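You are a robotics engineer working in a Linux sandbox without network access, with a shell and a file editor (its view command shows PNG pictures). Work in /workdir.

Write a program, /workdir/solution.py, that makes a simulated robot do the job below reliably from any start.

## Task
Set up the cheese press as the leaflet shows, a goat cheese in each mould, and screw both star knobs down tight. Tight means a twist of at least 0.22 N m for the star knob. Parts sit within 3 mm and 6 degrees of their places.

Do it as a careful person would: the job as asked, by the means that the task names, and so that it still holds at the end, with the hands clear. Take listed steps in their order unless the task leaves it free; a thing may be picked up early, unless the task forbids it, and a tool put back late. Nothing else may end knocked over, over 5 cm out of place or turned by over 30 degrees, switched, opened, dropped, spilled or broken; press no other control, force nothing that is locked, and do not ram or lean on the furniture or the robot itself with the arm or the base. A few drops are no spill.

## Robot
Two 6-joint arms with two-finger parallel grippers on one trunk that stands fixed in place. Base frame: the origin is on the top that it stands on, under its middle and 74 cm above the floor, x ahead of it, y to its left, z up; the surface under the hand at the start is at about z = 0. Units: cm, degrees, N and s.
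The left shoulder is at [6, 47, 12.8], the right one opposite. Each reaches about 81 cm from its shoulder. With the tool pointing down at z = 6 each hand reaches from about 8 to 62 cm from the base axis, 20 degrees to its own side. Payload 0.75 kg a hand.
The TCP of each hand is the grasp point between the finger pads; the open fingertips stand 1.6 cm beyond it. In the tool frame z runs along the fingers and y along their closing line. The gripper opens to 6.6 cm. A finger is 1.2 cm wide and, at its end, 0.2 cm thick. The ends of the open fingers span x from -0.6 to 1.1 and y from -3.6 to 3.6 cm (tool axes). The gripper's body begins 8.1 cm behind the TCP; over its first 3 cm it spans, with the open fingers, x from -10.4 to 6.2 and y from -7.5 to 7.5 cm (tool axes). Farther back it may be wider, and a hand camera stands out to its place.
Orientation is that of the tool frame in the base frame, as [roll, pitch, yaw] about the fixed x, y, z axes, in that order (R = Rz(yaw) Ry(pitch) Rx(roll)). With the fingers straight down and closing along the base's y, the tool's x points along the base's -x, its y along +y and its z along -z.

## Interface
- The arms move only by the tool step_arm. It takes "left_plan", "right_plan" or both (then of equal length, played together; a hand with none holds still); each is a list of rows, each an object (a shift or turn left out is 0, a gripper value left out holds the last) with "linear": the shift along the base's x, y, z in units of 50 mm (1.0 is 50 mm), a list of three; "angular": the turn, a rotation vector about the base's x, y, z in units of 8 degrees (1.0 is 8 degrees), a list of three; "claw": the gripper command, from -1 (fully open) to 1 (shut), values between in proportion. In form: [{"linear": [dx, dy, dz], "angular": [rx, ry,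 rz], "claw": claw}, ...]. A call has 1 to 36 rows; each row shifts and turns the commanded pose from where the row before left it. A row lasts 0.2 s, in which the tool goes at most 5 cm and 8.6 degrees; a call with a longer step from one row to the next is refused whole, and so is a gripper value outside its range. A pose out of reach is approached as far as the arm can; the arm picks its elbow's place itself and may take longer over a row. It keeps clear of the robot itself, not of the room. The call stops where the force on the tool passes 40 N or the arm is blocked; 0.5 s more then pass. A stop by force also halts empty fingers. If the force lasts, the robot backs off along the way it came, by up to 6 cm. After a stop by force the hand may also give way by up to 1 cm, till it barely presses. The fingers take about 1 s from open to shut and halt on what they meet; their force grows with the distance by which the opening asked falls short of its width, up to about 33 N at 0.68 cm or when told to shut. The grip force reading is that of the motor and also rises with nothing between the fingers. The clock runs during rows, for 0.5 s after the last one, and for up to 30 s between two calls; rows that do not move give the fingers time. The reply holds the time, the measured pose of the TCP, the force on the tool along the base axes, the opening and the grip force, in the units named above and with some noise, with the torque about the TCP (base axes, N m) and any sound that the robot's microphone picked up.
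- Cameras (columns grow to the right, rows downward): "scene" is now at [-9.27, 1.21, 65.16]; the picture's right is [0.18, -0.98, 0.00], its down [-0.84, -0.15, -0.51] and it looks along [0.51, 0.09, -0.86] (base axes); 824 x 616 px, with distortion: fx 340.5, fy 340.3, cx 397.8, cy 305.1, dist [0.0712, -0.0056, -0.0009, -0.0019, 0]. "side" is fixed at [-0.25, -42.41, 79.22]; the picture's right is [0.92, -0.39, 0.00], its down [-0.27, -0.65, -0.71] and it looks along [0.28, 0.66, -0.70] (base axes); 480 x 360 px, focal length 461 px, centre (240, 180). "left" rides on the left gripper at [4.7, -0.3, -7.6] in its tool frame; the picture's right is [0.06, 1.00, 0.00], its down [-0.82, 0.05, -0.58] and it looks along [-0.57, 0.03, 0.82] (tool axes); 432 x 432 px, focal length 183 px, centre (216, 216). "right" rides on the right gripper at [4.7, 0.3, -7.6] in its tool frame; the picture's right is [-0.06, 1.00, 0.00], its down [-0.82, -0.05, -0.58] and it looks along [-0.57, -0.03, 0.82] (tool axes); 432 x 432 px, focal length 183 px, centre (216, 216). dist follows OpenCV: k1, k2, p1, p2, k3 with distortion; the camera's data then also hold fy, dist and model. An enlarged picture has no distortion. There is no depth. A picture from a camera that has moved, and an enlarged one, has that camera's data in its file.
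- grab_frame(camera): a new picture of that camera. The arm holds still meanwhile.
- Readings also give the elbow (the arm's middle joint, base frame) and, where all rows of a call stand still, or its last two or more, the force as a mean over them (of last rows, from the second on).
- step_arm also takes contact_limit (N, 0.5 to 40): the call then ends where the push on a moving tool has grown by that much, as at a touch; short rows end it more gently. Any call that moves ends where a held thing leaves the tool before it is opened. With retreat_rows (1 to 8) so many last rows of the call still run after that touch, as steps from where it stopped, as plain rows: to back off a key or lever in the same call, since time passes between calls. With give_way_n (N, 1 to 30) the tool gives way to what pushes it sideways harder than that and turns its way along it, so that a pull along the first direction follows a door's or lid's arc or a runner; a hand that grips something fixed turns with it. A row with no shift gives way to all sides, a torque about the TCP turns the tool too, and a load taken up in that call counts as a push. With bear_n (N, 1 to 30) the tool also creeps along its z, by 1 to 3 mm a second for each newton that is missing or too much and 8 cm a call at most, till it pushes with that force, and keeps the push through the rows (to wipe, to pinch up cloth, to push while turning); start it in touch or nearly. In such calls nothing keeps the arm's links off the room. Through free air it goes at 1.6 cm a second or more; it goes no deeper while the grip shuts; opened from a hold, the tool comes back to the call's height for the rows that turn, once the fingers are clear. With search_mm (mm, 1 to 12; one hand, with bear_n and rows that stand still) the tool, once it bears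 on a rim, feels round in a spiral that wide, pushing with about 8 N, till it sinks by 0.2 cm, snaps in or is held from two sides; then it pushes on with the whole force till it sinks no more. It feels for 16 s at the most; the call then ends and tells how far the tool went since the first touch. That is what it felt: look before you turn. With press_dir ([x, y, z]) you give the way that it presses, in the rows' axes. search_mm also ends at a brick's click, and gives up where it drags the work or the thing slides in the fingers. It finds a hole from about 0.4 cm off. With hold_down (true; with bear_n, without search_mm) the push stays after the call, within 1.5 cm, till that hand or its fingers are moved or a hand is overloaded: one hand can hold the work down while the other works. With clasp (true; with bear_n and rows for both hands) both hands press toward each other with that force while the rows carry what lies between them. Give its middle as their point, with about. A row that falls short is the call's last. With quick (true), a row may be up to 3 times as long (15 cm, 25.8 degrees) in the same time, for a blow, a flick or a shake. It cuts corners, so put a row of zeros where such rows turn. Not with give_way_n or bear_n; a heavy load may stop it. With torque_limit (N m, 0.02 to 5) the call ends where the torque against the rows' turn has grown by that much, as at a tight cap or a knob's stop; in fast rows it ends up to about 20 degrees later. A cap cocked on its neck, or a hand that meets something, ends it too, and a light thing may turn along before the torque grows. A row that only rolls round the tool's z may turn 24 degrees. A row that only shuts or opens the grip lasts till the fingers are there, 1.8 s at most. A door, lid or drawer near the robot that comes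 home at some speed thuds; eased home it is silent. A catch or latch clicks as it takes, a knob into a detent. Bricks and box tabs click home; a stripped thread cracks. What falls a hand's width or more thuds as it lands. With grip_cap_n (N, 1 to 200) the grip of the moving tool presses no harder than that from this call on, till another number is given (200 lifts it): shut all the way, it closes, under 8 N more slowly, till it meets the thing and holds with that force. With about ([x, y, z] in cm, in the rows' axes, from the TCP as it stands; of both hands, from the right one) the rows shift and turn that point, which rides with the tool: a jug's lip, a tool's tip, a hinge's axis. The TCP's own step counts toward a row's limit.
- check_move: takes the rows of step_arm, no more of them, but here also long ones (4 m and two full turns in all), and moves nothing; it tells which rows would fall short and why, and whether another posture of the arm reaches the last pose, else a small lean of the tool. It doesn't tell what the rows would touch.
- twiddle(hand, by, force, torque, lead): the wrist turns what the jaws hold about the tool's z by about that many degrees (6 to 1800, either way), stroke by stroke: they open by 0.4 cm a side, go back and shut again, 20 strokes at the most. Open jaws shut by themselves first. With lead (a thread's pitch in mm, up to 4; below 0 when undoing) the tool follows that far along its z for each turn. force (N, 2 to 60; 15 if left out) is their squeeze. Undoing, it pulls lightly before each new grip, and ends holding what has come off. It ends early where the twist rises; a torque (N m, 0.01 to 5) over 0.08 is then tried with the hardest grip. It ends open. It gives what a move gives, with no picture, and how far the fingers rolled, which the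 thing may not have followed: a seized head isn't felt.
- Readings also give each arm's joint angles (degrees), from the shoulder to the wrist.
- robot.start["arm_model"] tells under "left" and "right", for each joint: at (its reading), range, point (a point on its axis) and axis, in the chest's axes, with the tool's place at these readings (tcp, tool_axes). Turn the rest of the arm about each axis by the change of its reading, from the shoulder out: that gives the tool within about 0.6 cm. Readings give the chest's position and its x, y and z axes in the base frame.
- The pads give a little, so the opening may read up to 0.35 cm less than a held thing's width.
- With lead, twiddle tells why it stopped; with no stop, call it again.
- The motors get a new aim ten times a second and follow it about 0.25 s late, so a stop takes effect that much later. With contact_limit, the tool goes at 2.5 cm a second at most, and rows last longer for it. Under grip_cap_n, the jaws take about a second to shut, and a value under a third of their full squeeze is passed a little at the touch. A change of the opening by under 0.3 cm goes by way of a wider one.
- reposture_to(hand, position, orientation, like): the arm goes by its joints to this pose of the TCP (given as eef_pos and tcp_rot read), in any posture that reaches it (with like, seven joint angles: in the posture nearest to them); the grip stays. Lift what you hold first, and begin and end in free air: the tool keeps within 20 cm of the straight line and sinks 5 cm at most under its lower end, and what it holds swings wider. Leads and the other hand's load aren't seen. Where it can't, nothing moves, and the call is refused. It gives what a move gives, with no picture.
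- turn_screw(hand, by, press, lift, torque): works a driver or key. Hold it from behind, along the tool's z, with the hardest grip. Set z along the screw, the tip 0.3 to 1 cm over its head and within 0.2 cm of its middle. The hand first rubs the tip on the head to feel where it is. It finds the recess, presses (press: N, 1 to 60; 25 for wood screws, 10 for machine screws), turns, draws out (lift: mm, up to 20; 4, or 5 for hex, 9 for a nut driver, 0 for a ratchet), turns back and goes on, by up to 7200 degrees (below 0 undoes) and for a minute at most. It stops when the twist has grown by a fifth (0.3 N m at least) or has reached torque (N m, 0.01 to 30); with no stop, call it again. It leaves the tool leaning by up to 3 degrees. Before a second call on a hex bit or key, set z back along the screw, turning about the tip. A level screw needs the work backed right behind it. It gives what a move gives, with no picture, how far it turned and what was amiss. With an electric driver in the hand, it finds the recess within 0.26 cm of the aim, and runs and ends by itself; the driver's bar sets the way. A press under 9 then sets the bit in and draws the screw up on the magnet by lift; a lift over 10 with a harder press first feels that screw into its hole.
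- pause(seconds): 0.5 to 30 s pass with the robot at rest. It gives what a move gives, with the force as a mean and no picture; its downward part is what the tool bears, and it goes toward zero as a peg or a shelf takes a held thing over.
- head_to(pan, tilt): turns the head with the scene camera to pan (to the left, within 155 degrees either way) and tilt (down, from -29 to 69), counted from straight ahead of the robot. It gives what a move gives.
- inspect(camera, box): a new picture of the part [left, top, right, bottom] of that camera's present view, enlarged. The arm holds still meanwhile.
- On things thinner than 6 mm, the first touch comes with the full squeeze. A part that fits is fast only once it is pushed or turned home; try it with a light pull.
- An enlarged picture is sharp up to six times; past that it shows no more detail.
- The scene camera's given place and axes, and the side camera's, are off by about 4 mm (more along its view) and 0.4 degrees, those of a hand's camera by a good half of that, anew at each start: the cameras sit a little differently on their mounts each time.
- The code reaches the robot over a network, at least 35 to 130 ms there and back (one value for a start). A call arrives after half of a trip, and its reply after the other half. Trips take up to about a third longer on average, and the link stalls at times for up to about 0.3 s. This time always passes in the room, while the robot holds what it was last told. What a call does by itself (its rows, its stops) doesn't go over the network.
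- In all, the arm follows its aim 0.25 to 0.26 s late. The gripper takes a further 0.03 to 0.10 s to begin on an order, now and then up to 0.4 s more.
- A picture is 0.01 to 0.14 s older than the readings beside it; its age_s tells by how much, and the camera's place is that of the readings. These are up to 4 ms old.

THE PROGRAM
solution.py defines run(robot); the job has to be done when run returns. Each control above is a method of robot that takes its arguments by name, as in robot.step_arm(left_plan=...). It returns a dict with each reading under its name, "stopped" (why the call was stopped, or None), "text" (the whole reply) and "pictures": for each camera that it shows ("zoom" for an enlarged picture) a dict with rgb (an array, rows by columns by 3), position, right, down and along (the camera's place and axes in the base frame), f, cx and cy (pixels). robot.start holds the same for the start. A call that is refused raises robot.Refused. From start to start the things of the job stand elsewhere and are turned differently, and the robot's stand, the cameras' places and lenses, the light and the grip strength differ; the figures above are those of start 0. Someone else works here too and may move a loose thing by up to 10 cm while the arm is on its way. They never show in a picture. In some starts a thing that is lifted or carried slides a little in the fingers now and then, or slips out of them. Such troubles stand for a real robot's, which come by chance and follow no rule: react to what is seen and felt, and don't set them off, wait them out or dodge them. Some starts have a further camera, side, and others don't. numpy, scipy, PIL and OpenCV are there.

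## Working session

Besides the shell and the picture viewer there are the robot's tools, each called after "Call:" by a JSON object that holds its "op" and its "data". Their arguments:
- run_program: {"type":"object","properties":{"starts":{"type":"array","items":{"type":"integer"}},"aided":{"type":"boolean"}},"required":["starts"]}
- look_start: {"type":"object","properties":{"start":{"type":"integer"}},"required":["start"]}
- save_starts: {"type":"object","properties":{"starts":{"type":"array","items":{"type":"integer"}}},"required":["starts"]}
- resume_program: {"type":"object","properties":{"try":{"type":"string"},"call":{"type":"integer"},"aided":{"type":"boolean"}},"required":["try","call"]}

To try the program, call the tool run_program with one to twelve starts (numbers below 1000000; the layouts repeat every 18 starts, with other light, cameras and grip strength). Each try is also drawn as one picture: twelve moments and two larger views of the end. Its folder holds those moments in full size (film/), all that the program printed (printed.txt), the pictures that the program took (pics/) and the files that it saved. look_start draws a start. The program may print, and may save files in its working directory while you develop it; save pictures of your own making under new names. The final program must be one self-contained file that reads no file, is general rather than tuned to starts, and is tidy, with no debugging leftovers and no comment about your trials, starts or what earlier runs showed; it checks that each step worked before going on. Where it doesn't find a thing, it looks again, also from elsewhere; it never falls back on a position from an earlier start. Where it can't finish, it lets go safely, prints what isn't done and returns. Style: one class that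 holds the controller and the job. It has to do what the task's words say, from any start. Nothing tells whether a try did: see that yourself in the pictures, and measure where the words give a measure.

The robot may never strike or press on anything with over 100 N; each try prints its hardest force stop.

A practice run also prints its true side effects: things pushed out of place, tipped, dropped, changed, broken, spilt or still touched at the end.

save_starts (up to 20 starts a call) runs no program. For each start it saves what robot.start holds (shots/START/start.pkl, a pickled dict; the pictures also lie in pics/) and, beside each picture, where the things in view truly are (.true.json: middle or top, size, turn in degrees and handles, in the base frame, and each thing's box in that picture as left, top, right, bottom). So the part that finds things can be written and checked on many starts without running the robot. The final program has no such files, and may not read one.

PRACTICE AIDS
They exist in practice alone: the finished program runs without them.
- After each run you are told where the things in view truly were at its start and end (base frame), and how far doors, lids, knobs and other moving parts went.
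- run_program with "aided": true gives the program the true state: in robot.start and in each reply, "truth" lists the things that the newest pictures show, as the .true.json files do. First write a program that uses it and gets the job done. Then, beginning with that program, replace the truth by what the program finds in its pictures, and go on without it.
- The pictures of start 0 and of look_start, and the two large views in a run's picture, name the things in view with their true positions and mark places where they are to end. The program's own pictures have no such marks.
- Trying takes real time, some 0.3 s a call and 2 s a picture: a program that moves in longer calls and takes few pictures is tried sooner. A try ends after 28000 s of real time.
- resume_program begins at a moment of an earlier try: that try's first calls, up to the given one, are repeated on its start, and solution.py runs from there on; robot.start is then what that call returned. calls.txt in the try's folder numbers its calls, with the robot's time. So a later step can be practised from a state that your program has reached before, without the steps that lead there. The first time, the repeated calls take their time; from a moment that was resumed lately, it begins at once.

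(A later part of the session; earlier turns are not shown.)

View /workdir/runs/021_start41/film.png

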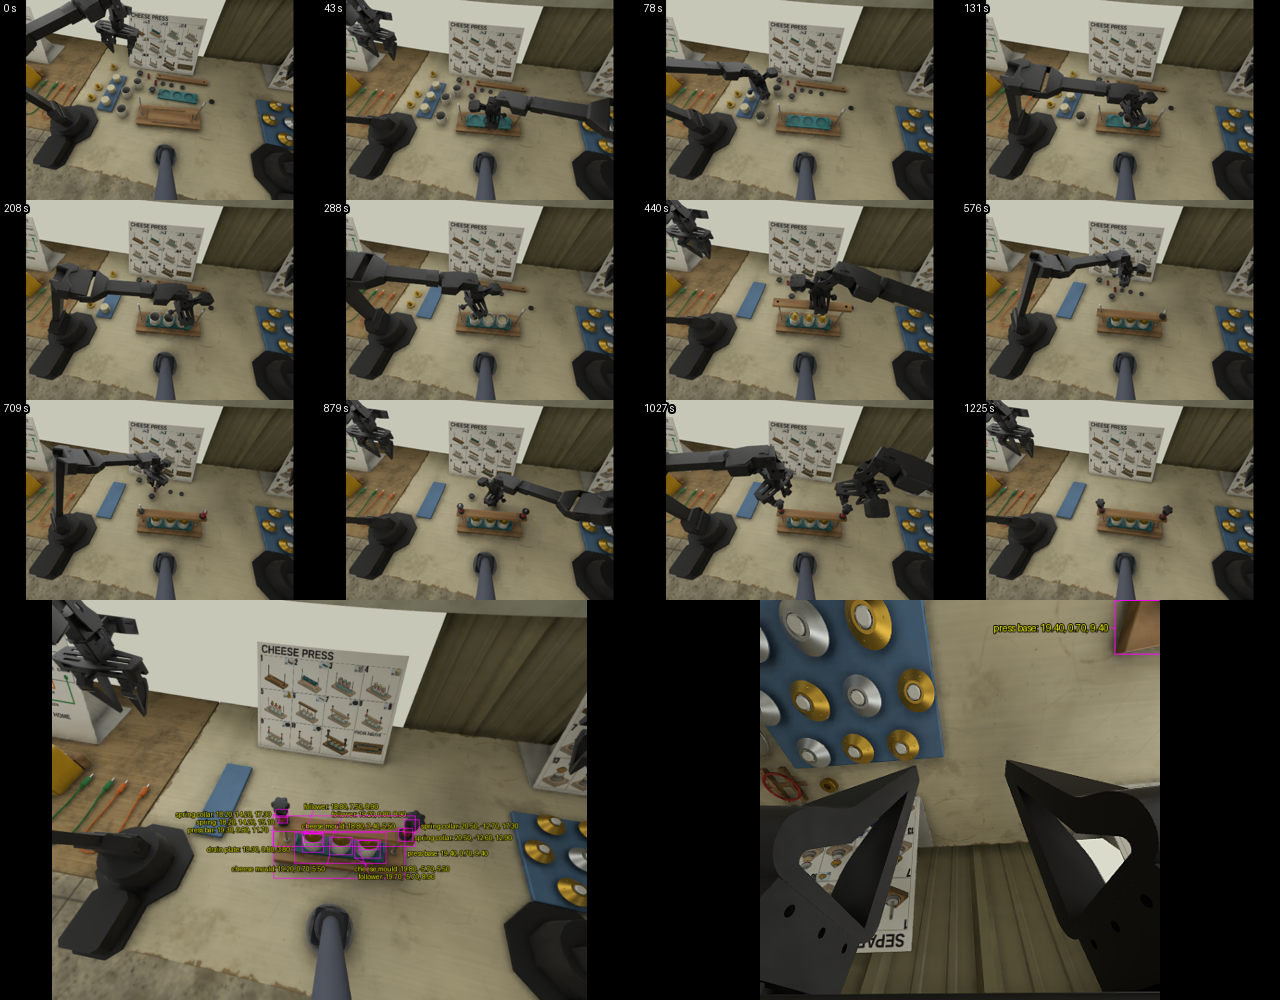

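```bash
cd /workdir && grep -v -E 'steer|lower' runs/021_start40/log.txt | awk '$1>=500 && $1<=1000' | cut -c1-170 | head -150
```

```text
 500  461 ======== checkpoint collar
 500  461 plan collar loose right cost 1.4 [ 38.71 -13.18] yaw 45 [ 0.  0. -1.] 
 503  467    look right [-0.04  0.02 -0.05  0.09 -0.02 -0.  ] [0.79] [ 0.04 -0.03  0.    0.    0.    0.  ] *col:0.79 col:1.00 boa:0.00
 506  469    look right [ 0.02  0.02 -0.06  0.09  0.08 -0.  ] [0.88] [-0.01  0.01  0.    0.    0.    0.  ] *col:0.87 col:0.95
 520  481   gripped collar 2.53 17.7
 523  482     in hand [-0.04 -0.02  0.01  0.01 -2.25  0.  ] 0.82 90
 525  485     in hand [-0.06 -0.    0.14  0.   -0.94  0.  ] 0.84 43
 525  485    look right [-0.08  0.1  -0.07  0.09 -0.22 -0.12] [0.69] mou:0.72 mou:0.76 boa:0.60 bar:0.68 bas:0.80
 528  486     in hand [ 0.02 -0.01 -0.04 -0.07  0.2  -0.  ] 0.79 90
 528  486    look right [-0.02  0.02  0.02 -0.21 -0.06 -0.03] [0.69] mou:0.66 mou:0.74 boa:0.61 bar:0.68 pla:0.64 bas:0.70
 537  493     in hand [ 0.03  0.   -0.06 -0.11  1.11 -0.  ] 0.81 91
 537  493   sunk collar (0, 0, 0) z 5.2 left -0.15
 545  498     in hand [-0.02 -0.    0.04 -0.09 -2.6  -0.  ] 0.72 93
 545  498   sunk collar (0, 0, 0) z 2.8 left 0.19
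 549  499     in hand [-0.01  0.   -0.01  0.09 -1.21  0.  ] 0.77 95
 549  499   BLOCKED collar (0, 0, 0) z 0.4 left 2.60
 555  504     in hand [ 0.01 -0.    0.   -0.02  2.28 -0.  ] 0.81 91
 555  504    look right [-0.01  0.1   0.    0.04 -0.08 -0.03] [0.66] mou:0.69 mou:0.75 boa:0.63 bar:0.71 pla:0.47 bas:0.74
 567  512     in hand [ 0.02  0.01 -0.04 -0.12  1.24 -0.  ] 0.79 90
 567  512   BLOCKED collar (0, 0, 0) z 5.2 left 0.81
 571  514     in hand [-0.01 -0.01  0.02  0.01 -0.68  0.  ] 0.84 90
 571  514    look right [-0.02 -0.    0.06 -0.1  -0.    0.06] [0.69] mou:0.76 mou:0.68 boa:0.57 bar:0.72 pla:0.59 bas:0.80
 582  522     in hand [ 0.01 -0.   -0.08 -0.1  -1.42 -0.  ] 0.81 91
 582  522   BLOCKED collar (0, 0.13, 0) z 5.2 left 0.88
 586  524     in hand [ 0.    0.01 -0.01 -0.01 -0.74 -0.  ] 0.82 91
 586  524    look right [ 0.02  0.02 -0.04 -0.05 -0.16  0.02] [0.74] mou:0.72 mou:0.71 boa:0.61 bar:0.69 pla:0.62 bas:0.83
 595  530     in hand [ 0.01  0.01 -0.05  0.15  2.29  0.  ] 0.72 90
 595  530   BLOCKED collar (0, -0.13, 0) z 5.2 left 0.85
 599  532     in hand [-0.03 -0.    0.05  0.02 -2.77  0.  ] 0.75 92
 599  532    look right [-0.01 -0.    0.03  0.01  0.03 -0.03] [0.73] mou:0.75 mou:0.74 boa:0.58 bar:0.74 pla:0.58 bas:0.81
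 610  540     in hand [ 0.01  0.01 -0.04  0.08  0.23  0.  ] 0.74 91
 610  540   BLOCKED collar (0.13, 0, 0.4) z 5.2 left 0.85
 615  543     in hand [-0.01 -0.01  0.02  0.   -0.86  0.  ] 0.73 93
 615  543    look right [-0.03  0.02  0.01  0.02  0.02  0.01] [0.67] mou:0.82 mou:0.76 boa:0.61 bar:0.68 pla:0.67 bas:0.73
 629  553     in hand [ 0.01 -0.   -0.02 -0.11  0.69 -0.01] 0.82 91
 629  553   sunk collar (-0.13, 0, -0.4) z 5.2 left 0.03
 638  559     in hand [ 0.02 -0.   -0.07 -0.05  0.98 -0.  ] 0.69 90
 638  559   sunk collar (-0.13, 0, -0.4) z 2.8 left 0.31
 642  560     in hand [-0.01 -0.01  0.01 -0.14 -0.54 -0.01] 0.76 91
 642  560   BLOCKED collar (-0.13, 0, -0.4) z 0.4 left 2.70
 643  562 MISHAP the collar did not go into its place
 645  566 lay aside collar [ 24. -20.] ['0.5', '0.1', '0.0', '0.0', '0.0', '0.0', '0.0', '0.0', '0.0', '0.0']
 647  571     in hand [-0.03  0.01  0.06  0.07 -1.97  0.  ] 0.78 45
 647  571    look right [ 0.15  0.02 -0.11 -0.25  0.29 -0.23] [0.49] col:0.37 bas:1.00
 650  572     in hand [ 0.02  0.   -0.06  0.03 -0.4   0.  ] 0.88 94
 650  572    look right [ 0.02  0.01  0.04  0.05 -0.1  -0.04] [0.37, 0.31] col:0.23 bas:0.94
 658  577     in hand [ 0.01  0.01 -0.02  0.1   1.46  0.  ] 0.88 92
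 658  577   sunk collar (0, 0, 0) z 0.3 left 0.12
 662  580    look right [-0.01 -0.04  0.02  0.06 -0.07  0.08] [0.43] [-0.03 -0.06  0.02 -0.59 -1.8   0.  ] *col:0.90 col:0.19 bas:1.00
 662  580   examine collar False free 0.90 dz 0.02 tilt 1.9 seated 0.87 [-0.  0.]
 665  584    press [ 0.01 -0.09  0.    0.    0.   -0.04] [ 0.01 -0.01  0.    0.    0.01 -0.  ] 0.92 0.86
 665  584 survey {} bas(17.7,2.3):0.86 boa(26.0,35.3):0.68 spr(31.2,19.6):0.98 spr(37.3,17.5):0.92 kno(43.5,29.4):0.86 kno(29.6,10.8):0.79 col(23.9,-20.1):0.92 col(41.3,-
 666  586 ======== checkpoint collar
 666  586 plan collar loose right cost 1.4 [ 23.86 -20.14] yaw 75 [ 0.  0. -1.] 
 669  591    look right [ 0.06 -0.02 -0.02  0.22  0.06 -0.07] [0.59] [0.14 0.09 0.   0.   0.   0.  ] *col:0.94 col:0.90 kno:0.64 fol:0.06 mou:0.10 mou:0.20 boa:0.89 bas:0
 672  593    look right [ 0.06  0.04 -0.   -0.    0.09  0.11] [0.7] [0.02 0.01 0.   0.   0.   0.  ] *col:0.85 col:0.80 kno:0.57 pla:0.81 bas:0.70
 677  598   gripped collar 2.68 17.0
 680  600     in hand [ 0.06 -0.02  0.09  0.01 -2.11  0.  ] 0.83 94
 682  604     in hand [-0.05 -0.01  0.12  0.01 -0.86  0.  ] 0.79 48
 682  604    look right [-0.09  0.05 -0.06  0.01 -0.25  0.09] [0.73] mou:0.84 mou:0.68 boa:0.65 bar:0.76 pla:0.27 bas:0.90
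 686  606     in hand [ 0.02 -0.01 -0.05 -0.02  0.2  -0.  ] 0.8 93
 686  606    look right [-0.05 -0.    0.04 -0.03 -0.01 -0.04] [0.7] mou:0.74 mou:0.74 boa:0.63 bar:0.73 pla:0.52 bas:0.81
 695  612     in hand [ 0.08  0.   -0.12  0.    1.07  0.  ] 0.86 92
 695  612   sunk collar (0, 0, 0) z 5.2 left 0.22
 699  614     in hand [ 0.01 -0.   -0.04 -0.03  0.89 -0.  ] 0.81 91
 699  614   BLOCKED collar (0, 0, 0) z 2.8 left 2.61
 704  617     in hand [-0.05  0.    0.09  0.13 -7.85  0.01] 0.83 95
 704  617    look right [ 0.01  0.01  0.01 -0.06 -0.08 -0.05] [0.67] mou:0.78 mou:0.71 boa:0.62 bar:0.65 pla:0.59 bas:0.88
 714  624     in hand [-0.01  0.   -0.03  0.05 -1.87  0.01] 0.75 95
 714  624   sunk collar (0, 0, 0) z 5.2 left 0.20
 722  629     in hand [-0.06  0.01 -0.13  0.24 -5.28  0.04] 0.76 99
 722  629   sunk collar (0, 0, 0) z 2.8 left -0.02
 728  632     in hand [ 0.01 -0.   -0.02  0.02 -1.16  0.  ] 0.73 87
 728  632   sunk collar (0, 0, 0) z 0.4 left -0.08
 731  633     in hand [ 0.01 -0.   -0.02  0.02 -0.01  0.  ] 0.69 87
 731  633   sunk collar (0, 0, 0) z 0.4 left -0.15
 735  637    look right [ 0.05  0.06 -0.1  -0.05  0.37  0.8 ] [0.65] [ 0.02  0.09 -0.03  0.32  0.23 -0.  ] *col:0.96 kno:0.93 mou:0.67 mou:0.71 mou:0.92 boa:0.57 bar:0.66
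 735  637   examine collar True free 0.96 dz -0.03 tilt 0.4 seated 0.96 [-0.02  0.1 ]
 736  639 ======== checkpoint collar
 736  639 plan collar loose left cost 1.5 [39.02  9.74] yaw -45 [ 0.  0. -1.] 
 740  651    look left [-0.06 -0.15  0.04  0.05  0.19  0.05] [0.95] [0.03 0.05 0.   0.   0.   0.  ] *col:0.95 kno:0.96 spr:1.00
 743  652    look left [-0.   -0.   -0.05  0.11  0.14 -0.02] [0.84] [-0.04  0.04  0.    0.    0.    0.  ] *col:0.92 kno:0.69 spr:0.90
 752  660   gripped collar 2.69 17.4
 755  662     in hand [-0.    0.01  0.03 -0.03 -1.98 -0.  ] 0.97 93
 757  666     in hand [-0.03 -0.    0.06 -0.   -0.4  -0.  ] 0.87 47
 757  666    look left [-0.2   0.22 -0.08 -0.36  0.17  0.39] [0.66] col:0.88 kno:0.97 mou:0.75 mou:0.88 bar:0.65 pla:0.45 bas:0.75
 761  668     in hand [ 0.01 -0.   -0.03  0.02 -0.37  0.  ] 0.9 94
 761  668    look left [-0.09  0.16 -0.12 -0.32 -0.15  0.25] [0.65] col:0.84 kno:0.91 mou:0.79 mou:0.84 bar:0.71 pla:0.57 bas:0.74
 771  675     in hand [ 0.12  0.   -0.02  0.32 27.03  0.01] 0.94 93
 771  675   BLOCKED collar (0, 0, 0) z 5.2 left 0.72
 775  678     in hand [-0.05 -0.    0.08  0.23  1.2  -0.06] 0.94 91
 775  678    look left [-0.29 -0.21  0.21  0.56 -0.21  0.34] [0.78] col:0.89 kno:0.93 mou:0.76 mou:1.00 bar:0.62 pla:0.67 bas:0.88
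 775  678 MISHAP the collar has turned in the fingers
 777  682 lay aside collar [12. 25.] ['0.0', '0.0', '0.0', '0.0', '0.0', '0.2', '0.0', '0.0', '0.0', '0.0']
 779  688     in hand [-0.01  0.    0.05  0.05 -0.51 -0.01] 0.98 45
 779  688    look left [-0.31 -0.12 -0.55 -0.85  0.29  0.02] [0.56] spr:0.33 mou:0.40 mou:0.36 mou:0.49 bar:0.73 pla:0.78 bas:0.71
 782  689     in hand [ 0.01 -0.01 -0.02  0.02 -0.22 -0.  ] 0.95 91
 782  689    look left [-0.08 -0.01 -0.05 -0.08  0.02  0.13] [0.57] spr:0.40 mou:0.84 mou:0.34 mou:0.48 bar:0.78 pla:0.73 bas:0.63
 789  694     in hand [ 0.01  0.   -0.02  0.13  0.24 -0.03] 0.97 91
 789  694   sunk collar (0, 0, 0) z 0.2 left 0.14
 793  696    look left [-0.03 -0.01 -0.1  -0.17 -0.02  0.04] [0.63] [-0.   -0.44 -0.74 -2.04  0.26  0.  ] *col:0.94 spr:0.43 mou:0.83 mou:0.42 mou:0.56 bar:0.79 pla:0.82 
 793  696   examine collar False free 0.94 dz -0.74 tilt 2.1 seated 0.24 [-0.06 -0.05]
 793  696 MISHAP the collar does not sit in its place
 798  708    press [ 0.23 -0.14  0.    0.    0.   -1.11] [ 0.01  0.   -0.    0.    0.01 -0.01] 0.93 0.86
 798  708    gone collar [11.97 24.56 -0.74] 0.27
 798  708 survey {} bas(17.9,2.1):0.86 boa(26.0,35.3):0.70 spr(31.2,19.6):0.96 spr(37.3,17.4):0.89 kno(43.5,29.4):0.86 kno(29.6,10.8):0.81 col(41.3,-6.7):0.97 col(39.4,1.
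 799  710 ======== checkpoint collar
 799  710 plan collar loose left cost 1.5 [12.49 24.58] yaw -105 [ 0.  0. -1.] 
 802  718    look left [ 0.38 -0.05  0.05  0.23  0.28 -0.22] [0.72] [-0.04  0.04  0.    0.    0.    0.  ] *col:0.75 mou:0.73 mou:0.81 boa:0.91 bas:0.91
 805  719    look left [ 0.    0.11  0.3   0.38  0.04 -0.11] [0.65] [-0.04  0.15  0.    0.    0.    0.  ] *col:0.93 mou:0.42 pla:0.56 bas:0.87
 812  726   gripped collar 2.69 17.6
 815  728     in hand [-0.11  0.01  0.04  0.04 -2.21 -0.  ] 0.98 93
 817  732     in hand [-0.03  0.    0.06  0.03 -0.43  0.  ] 0.93 46
 817  732    look left [ 0.14  0.16 -0.03 -0.31 -0.22 -0.38] [0.75] col:0.84 kno:0.98 kno:0.91 mou:0.86 mou:0.90 bar:0.79 pla:0.53 bas:0.77
 820  734     in hand [ 0.01  0.   -0.04  0.04 -0.2   0.  ] 0.89 93
 820  734    look left [ 0.02  0.02 -0.08 -0.15  0.01  0.1 ] [0.8] col:0.81 kno:0.89 kno:0.63 mou:0.89 mou:0.86 bar:0.76 pla:0.66 bas:0.77
 832  742     in hand [ 0.06 -0.    0.13 -0.31 26.16 -0.01] 0.94 90
 832  742   BLOCKED collar (0, 0, 0) z 5.2 left 0.47
 837  746     in hand [-0.03  0.    0.04 -0.17 -0.65  0.04] 0.94 90
 837  746    look left [-0.   -0.27  0.14  0.42 -0.07 -0.14] [0.74] col:0.90 kno:0.96 spr:0.89 mou:0.79 bar:0.56 pla:0.55 bas:0.87
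 837  746 MISHAP the collar has turned in the fingers
 839  750 lay aside collar [12. 25.] ['0.0', '0.0', '0.0', '0.0', '0.0', '0.0', '0.0', '0.0', '0.0', '0.0']
 841  755     in hand [-0.01 -0.    0.   -0.12  0.2   0.03] 0.84 45
 841  755    look left [ 0.16 -0.09 -0.6  -1.02  0.1  -0.33] [0.64] fol:0.69 mou:0.50 mou:0.40 mou:0.67 bar:0.92 pla:0.87 bas:0.65
 844  756     in hand [-0.    0.    0.02 -0.21 -0.42  0.04] 0.93 90
 844  756    look left [ 0.03 -0.02 -0.03 -0.09 -0.02 -0.07] [0.65] fol:0.72 mou:0.56 mou:0.51 mou:0.56 bar:0.88 pla:0.90 bas:0.72
 849  760     in hand [ 0.02  0.01 -0.04 -0.17  0.31  0.04] 0.93 90
 849  760   sunk collar (0, 0, 0) z 0.2 left -0.03
 853  762    look left [ 0.01 -0.   -0.05 -0.07 -0.11  0.08] [0.72] [ 0.06 -0.46 -0.77 -2.13 -0.43 -0.  ] *col:0.98 fol:0.84 mou:0.76 mou:0.50 mou:0.66 bar:0.91 pla:0.87 
 853  762   examine collar False free 0.98 dz -0.77 tilt 2.2 seated 0.21 [ 0.05 -0.13]
 853  762 MISHAP the collar does not sit in its place
 858  774    press [-0.   -0.    0.    0.    0.    0.01] [ 0.   -0.01 -0.01  0.    0.01 -0.  ] 0.93 0.85
 858  774 survey {} bas(17.9,2.1):0.85 boa(26.0,35.3):0.69 spr(31.2,19.6):0.97 spr(37.3,17.4):0.92 kno(43.4,29.4):0.87 kno(29.6,10.8):0.81 col(41.2,-6.7):0.95 col(39.4,1.
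 859  776 ======== checkpoint collar
 859  776 MISHAP no collar can be brought to its place
 862  784    press [-0.01 -0.01  0.    0.    0.   -0.01] [ 0.   -0.01 -0.    0.    0.01 -0.  ] 0.93 0.85
 862  784 survey {} bas(17.9,2.1):0.85 boa(26.0,35.3):0.71 spr(31.2,19.6):0.98 spr(37.3,17.4):0.91 kno(43.4,29.4):0.87 kno(29.6,10.8):0.81 col(41.2,-6.7):1.00 col(39.4,1.
 863  786 ======== checkpoint collar
 866  795    look left [0.01 0.1  0.03 0.09 0.18 0.1 ] [0.77] mou:0.75 mou:0.83 boa:1.00 pla:0.77 bas:0.76
 867  796 ======== checkpoint collar
 867  796 plan collar loose left cost 1.5 [11.98 24.98] yaw -105 [ 0.  0. -1.] 
 870  800    look left [ 0.03 -0.    0.04  0.11  0.08 -0.04] [0.55] [-0.03 -0.04  0.    0.    0.    0.  ] *col:0.95 fol:0.03 mou:0.33 boa:0.92 pla:0.55 bas:0.78
 873  801    look left [-0.07 -0.03  0.31  0.43  0.08  0.07] [0.6] [-0.11 -0.03  0.    0.    0.    0.  ] *col:0.94 pla:0.46 bas:0.89
 880  808   gripped collar 2.66 17.7
 883  809     in hand [-0.02  0.01  0.09  0.04 -1.96  0.  ] 0.97 94
 885  814     in hand [-0.03  0.    0.05  0.01 -0.25  0.  ] 0.85 47
 885  814    look left [ 0.21  0.14 -0.01 -0.3   0.02 -0.43] [0.76] col:0.88 kno:1.00 mou:0.80 mou:0.89 bar:0.79 pla:0.23 bas:0.75
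 888  815     in hand [ 0.01 -0.   -0.03 -0.   -0.19 -0.  ] 0.89 94
 888  815    look left [-0.07  0.03 -0.07 -0.12 -0.05  0.12] [0.74] col:0.84 kno:0.93 mou:0.84 mou:0.79 bar:0.73 pla:0.57 bas:0.69
 898  822     in hand [ 0.12  0.01  0.13 -0.29 25.36 -0.01] 0.9 93
```

```bash
cd /workdir && grep -E 'probe|turned |MISHAP|Trace|Error|END|Not done|lay aside|BLOCKED|knob (left|right) turns.* [12]$' runs/021_start40/log.txt | awk '$1>=1456' | cut -c1-130; grep -v -E 'steer|lower' runs/021_start47/log.txt | cut -c1-220 | head -36
```

```text
Trouble: the collar has turned in the fingers.
Trouble: the collar has turned in the fingers.
Trouble: the collar has turned in the fingers.
1456 1388   probe left 0.18 300 [ 0.07 -0.13  0.13] rim 0.15
1465 1395   probe left 0 0 [-0.01 -0.01  0.15] rim 0.15
1478 1405   probe left 0.34 0 [ 0.32 -0.03  0.14] rim 0.15
1489 1413   probe left 0.34 33 [0.18 0.17 0.15] rim 0.14
1502 1423   probe left 0.34 66 [0.09 0.24 0.11] rim 0.15
1514 1432   probe left 0.34 99 [-0.13  0.34  0.12] rim 0.14
1524 1440   probe left 0.34 132 [-0.28  0.19  0.15] rim 0.12
1534 1448   probe left 0.34 165 [-0.37 -0.04  0.08] rim 0.12
1544 1455   probe left 0.34 198 [-0.36 -0.13  0.14] rim 0.12
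1555 1464   probe left 0.34 231 [-0.24 -0.28  0.17] rim 0.14
1565 1471   probe left 0.34 264 [-0.13 -0.3   0.15] rim 0.14
1573 1477   probe left 0.34 297 [ 0.13 -0.25  0.13] rim 0.15
1582 1484   probe left 0.34 330 [ 0.3  -0.31  0.15] rim 0.15
1583 1485 MISHAP the knob does not take the thread
1585 1489 lay aside knob [30. 16.] ['0.0', '0.0', '0.0', '0.0', '0.0', '0.0', '0.0', '0.0', '0.0', '0.0']
1639 1542   probe left 0.45 90 [-0.04  0.43 -0.  ] rim 0.20
1647 1548   probe left 0 0 [ 0.   -0.04  0.02] rim -0.00
1657 1556   probe left 0.18 180 [-0.2  -0.04 -0.29] rim 0.01
1660 1562   turned True depth 0.36
1738 1662 MISHAP a knob does not come tight
1771 1721 MISHAP a knob does not come tight
1802 1780 MISHAP a knob does not come tight
1874 1896   knob left turns 6.03 1
1894 1924   knob left turns 6.05 2
1895 1927   knob right turns 6.02 1
1914 1943   knob right turns 6.03 2
END 1922 1966.5
   6    7 leaflet [50.58 13.49] 0.95
   8    7    press [ 0.01 -0.01  0.    0.    0.   -0.06] [ 0.08 -0.07 -0.13  0.1   0.05 -0.03] 0.95 0.85
  10    7    press [-0.    0.    0.    0.    0.    0.04] [ 0.02 -0.02 -0.    0.02  0.02  0.01] 0.96 0.8
  10    7 survey {} bas(19.3,4.4):0.80 pla(34.4,-3.7):0.96 bar(46.8,5.0):0.95 boa(27.7,36.1):0.69 mou(28.6,25.4):0.91 mou(12.5,25.2):0.95 mou(36.5,25.3):0.81 che(35.7,35.9):0.98 che(27.7,36.1):0.97 che(19.8,36.3):0.96 fo
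  11   14 ======== checkpoint plate
  11   14 plan plate loose right cost 0.5 [34.35 -3.7 ] yaw 90 [ 0.17  0.   -0.98] 
  14   19 mount right [ 0.05  0.12 -0.24  0.    0.    0.  ] 1.0
  15   19    look right [-0.18 -0.25 -0.01 -0.31  2.72  6.  ] [0.76] col:0.76 kno:0.95 mou:0.59 boa:1.00 bar:0.98 pla:0.85 bas:0.83
  18   23    look right [-0.1   0.01  0.23 -0.45 -0.15 -0.03] [0.74] [-0.1  -0.08  0.    0.    0.   -0.25] *pla:0.99 col:1.00 col:1.00 kno:0.67 kno:0.59 spr:0.58 spr:0.70 che:0.97 che:0.86 mou:0.63 mou:0.53 boa:0.94 bar:
  21   25    look right [-0.02  0.04 -0.06  0.02 -0.02 -0.01] [0.65] [-0.03  0.04  0.    0.    0.   -0.06] *pla:0.94 col:1.00 col:1.00 kno:0.62 kno:0.30 spr:0.58 spr:0.42 che:0.90 che:0.79 mou:0.61 mou:0.03 mou:0.67 boa:
  31   36   gripped plate 6.14 22.9
  34   37     in hand [ 0.14 -0.03  0.22 -0.1   0.18  0.11] 0.94 313
     <35 step_arm: stopped in row 10 (right hand): the held thing left the tool; the commanded pose is now the measured one>
  35   40 MISHAP the plate has slipped out of the fingers
Trouble: the plate has slipped out of the fingers.
  41   52    press [-0.    0.    0.    0.    0.   -0.02] [ 0. -0. -0.  0.  0.  0.] 0.96 0.84
  41   52 survey {} bas(19.3,4.4):0.84 bar(46.8,5.0):0.96 boa(27.7,36.1):0.72 mou(28.6,25.4):0.91 mou(12.5,25.2):0.93 mou(36.5,25.3):0.80 che(35.7,35.9):0.95 che(27.7,36.1):0.96 che(19.8,36.3):0.97 fol(29.7,48.1):0.87 fo
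  42   54 ======== checkpoint plate
  42   54 MISHAP no plate can be brought to its place
Trouble: no plate can be brought to its place.
  45   59    press [-0. -0.  0.  0.  0.  0.] [ 0. -0. -0.  0.  0. -0.] 0.96 0.84
  45   59 survey {} bas(19.3,4.4):0.84 bar(46.8,5.0):0.95 boa(27.7,36.1):0.67 mou(28.6,25.4):0.93 mou(12.5,25.2):0.94 mou(36.5,25.3):0.80 che(35.7,35.9):0.93 che(27.7,36.1):0.98 che(19.8,36.3):0.96 fol(29.7,48.1):0.89 fo
  46   61 ======== checkpoint plate
  46   61 MISHAP no plate can be brought to its place
Trouble: no plate can be brought to its place.
  49   66    press [ 0.    0.    0.    0.    0.   -0.01] [ 0. -0.  0.  0.  0.  0.] 0.96 0.83
  49   66 survey {} bas(19.3,4.4):0.83 bar(46.8,5.0):0.96 boa(27.7,36.1):0.70 mou(28.6,25.4):0.90 mou(12.5,25.2):0.93 mou(36.5,25.3):0.79 che(35.7,35.9):0.95 che(27.7,36.1):0.97 che(19.8,36.3):0.96 fol(29.7,48.1):0.85 fo
  50   68 ======== checkpoint plate
  50   68 MISHAP no plate can be brought to its place
Trouble: no plate can be brought to its place.
  53   73    press [ 0. -0.  0.  0.  0.  0.] [ 0.   -0.    0.    0.01  0.   -0.  ] 0.96 0.84
  53   73 survey {} bas(19.3,4.4):0.84 bar(46.8,5.0):0.96 boa(27.7,36.1):0.73 mou(28.6,25.4):0.92 mou(12.5,25.2):0.92 mou(36.5,25.3):0.81 che(35.7,36.0):0.94 che(27.7,36.1):0.97 che(19.8,36.3):0.96 fol(29.7,48.1):0.86 fo
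  54   75 ======== checkpoint plate
  54   75 MISHAP no plate can be brought to its place
Trouble: no plate can be brought to its place.
  57   80    press [ 0.    0.    0.    0.    0.   -0.01] [-0. -0.  0.  0.  0.  0.] 0.96 0.84
```

```bash
cd /workdir && ls && wc -l src/*.py && cat build.py
```

```text
build.py
dbg.py
e1.py
e2.py
e3.py
e4.py
ed1.py
exp1.py
exp2.py
kin.py
ld.py
m0.txt
m3.txt
m5.txt
meas.pkl
meas.py
mock
mock.py
mon.txt
mont.py
ov.py
ovs.py
p_fric.py
p_fric2.py
pics
pnp.pkl
pnp.py
pr.sh
rp.py
runs
shots
solution.py
src
src_017
src_018
src_020
src_021
start0
sub.py
t1.py
t10.py
t11.py
t12.pkl
t12.py
t13.py
t14.pkl
t14.py
t15.py
t16.py
t17.py
t18.py
t19.py
t2.py
t20.py
t21.py
t22.py
t23.py
t24.py
t25.py
t26.py
t27.py
t28.py
t29.py
t3.pkl
t3.py
t30.py
t31.py
t32.py
t33.py
t34.py
t35.py
t36.py
t36.txt
t37.py
t38.py
t39.py
t4.py
t40.py
t41.py
t42.py
t5.py
t6.py
t7.py
t8.pkl
t8.py
t9.py
vis0.py
  249 src/a2_find.py
  438 src/a_vision.py
  254 src/b_arm.py
  949 src/c_job.py
  105 src/z_dev.py
 1995 total
import sys
src=''.join(open('/workdir/src/'+f).read() for f in ('a_vision.py','a2_find.py','b_arm.py','c_job.py'))
if sys.argv[1:2]==['final']:
    src=''.join(l for l in src.splitlines(True) if '# DBG' not in l)
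else:
    src+=open('/workdir/src/z_dev.py').read()+'\nSTOP_AT = %r\n'%(sys.argv[1] if sys.argv[1:] else None)
open('/workdir/solution.py','w').write(src); compile(src,'solution.py','exec')
```

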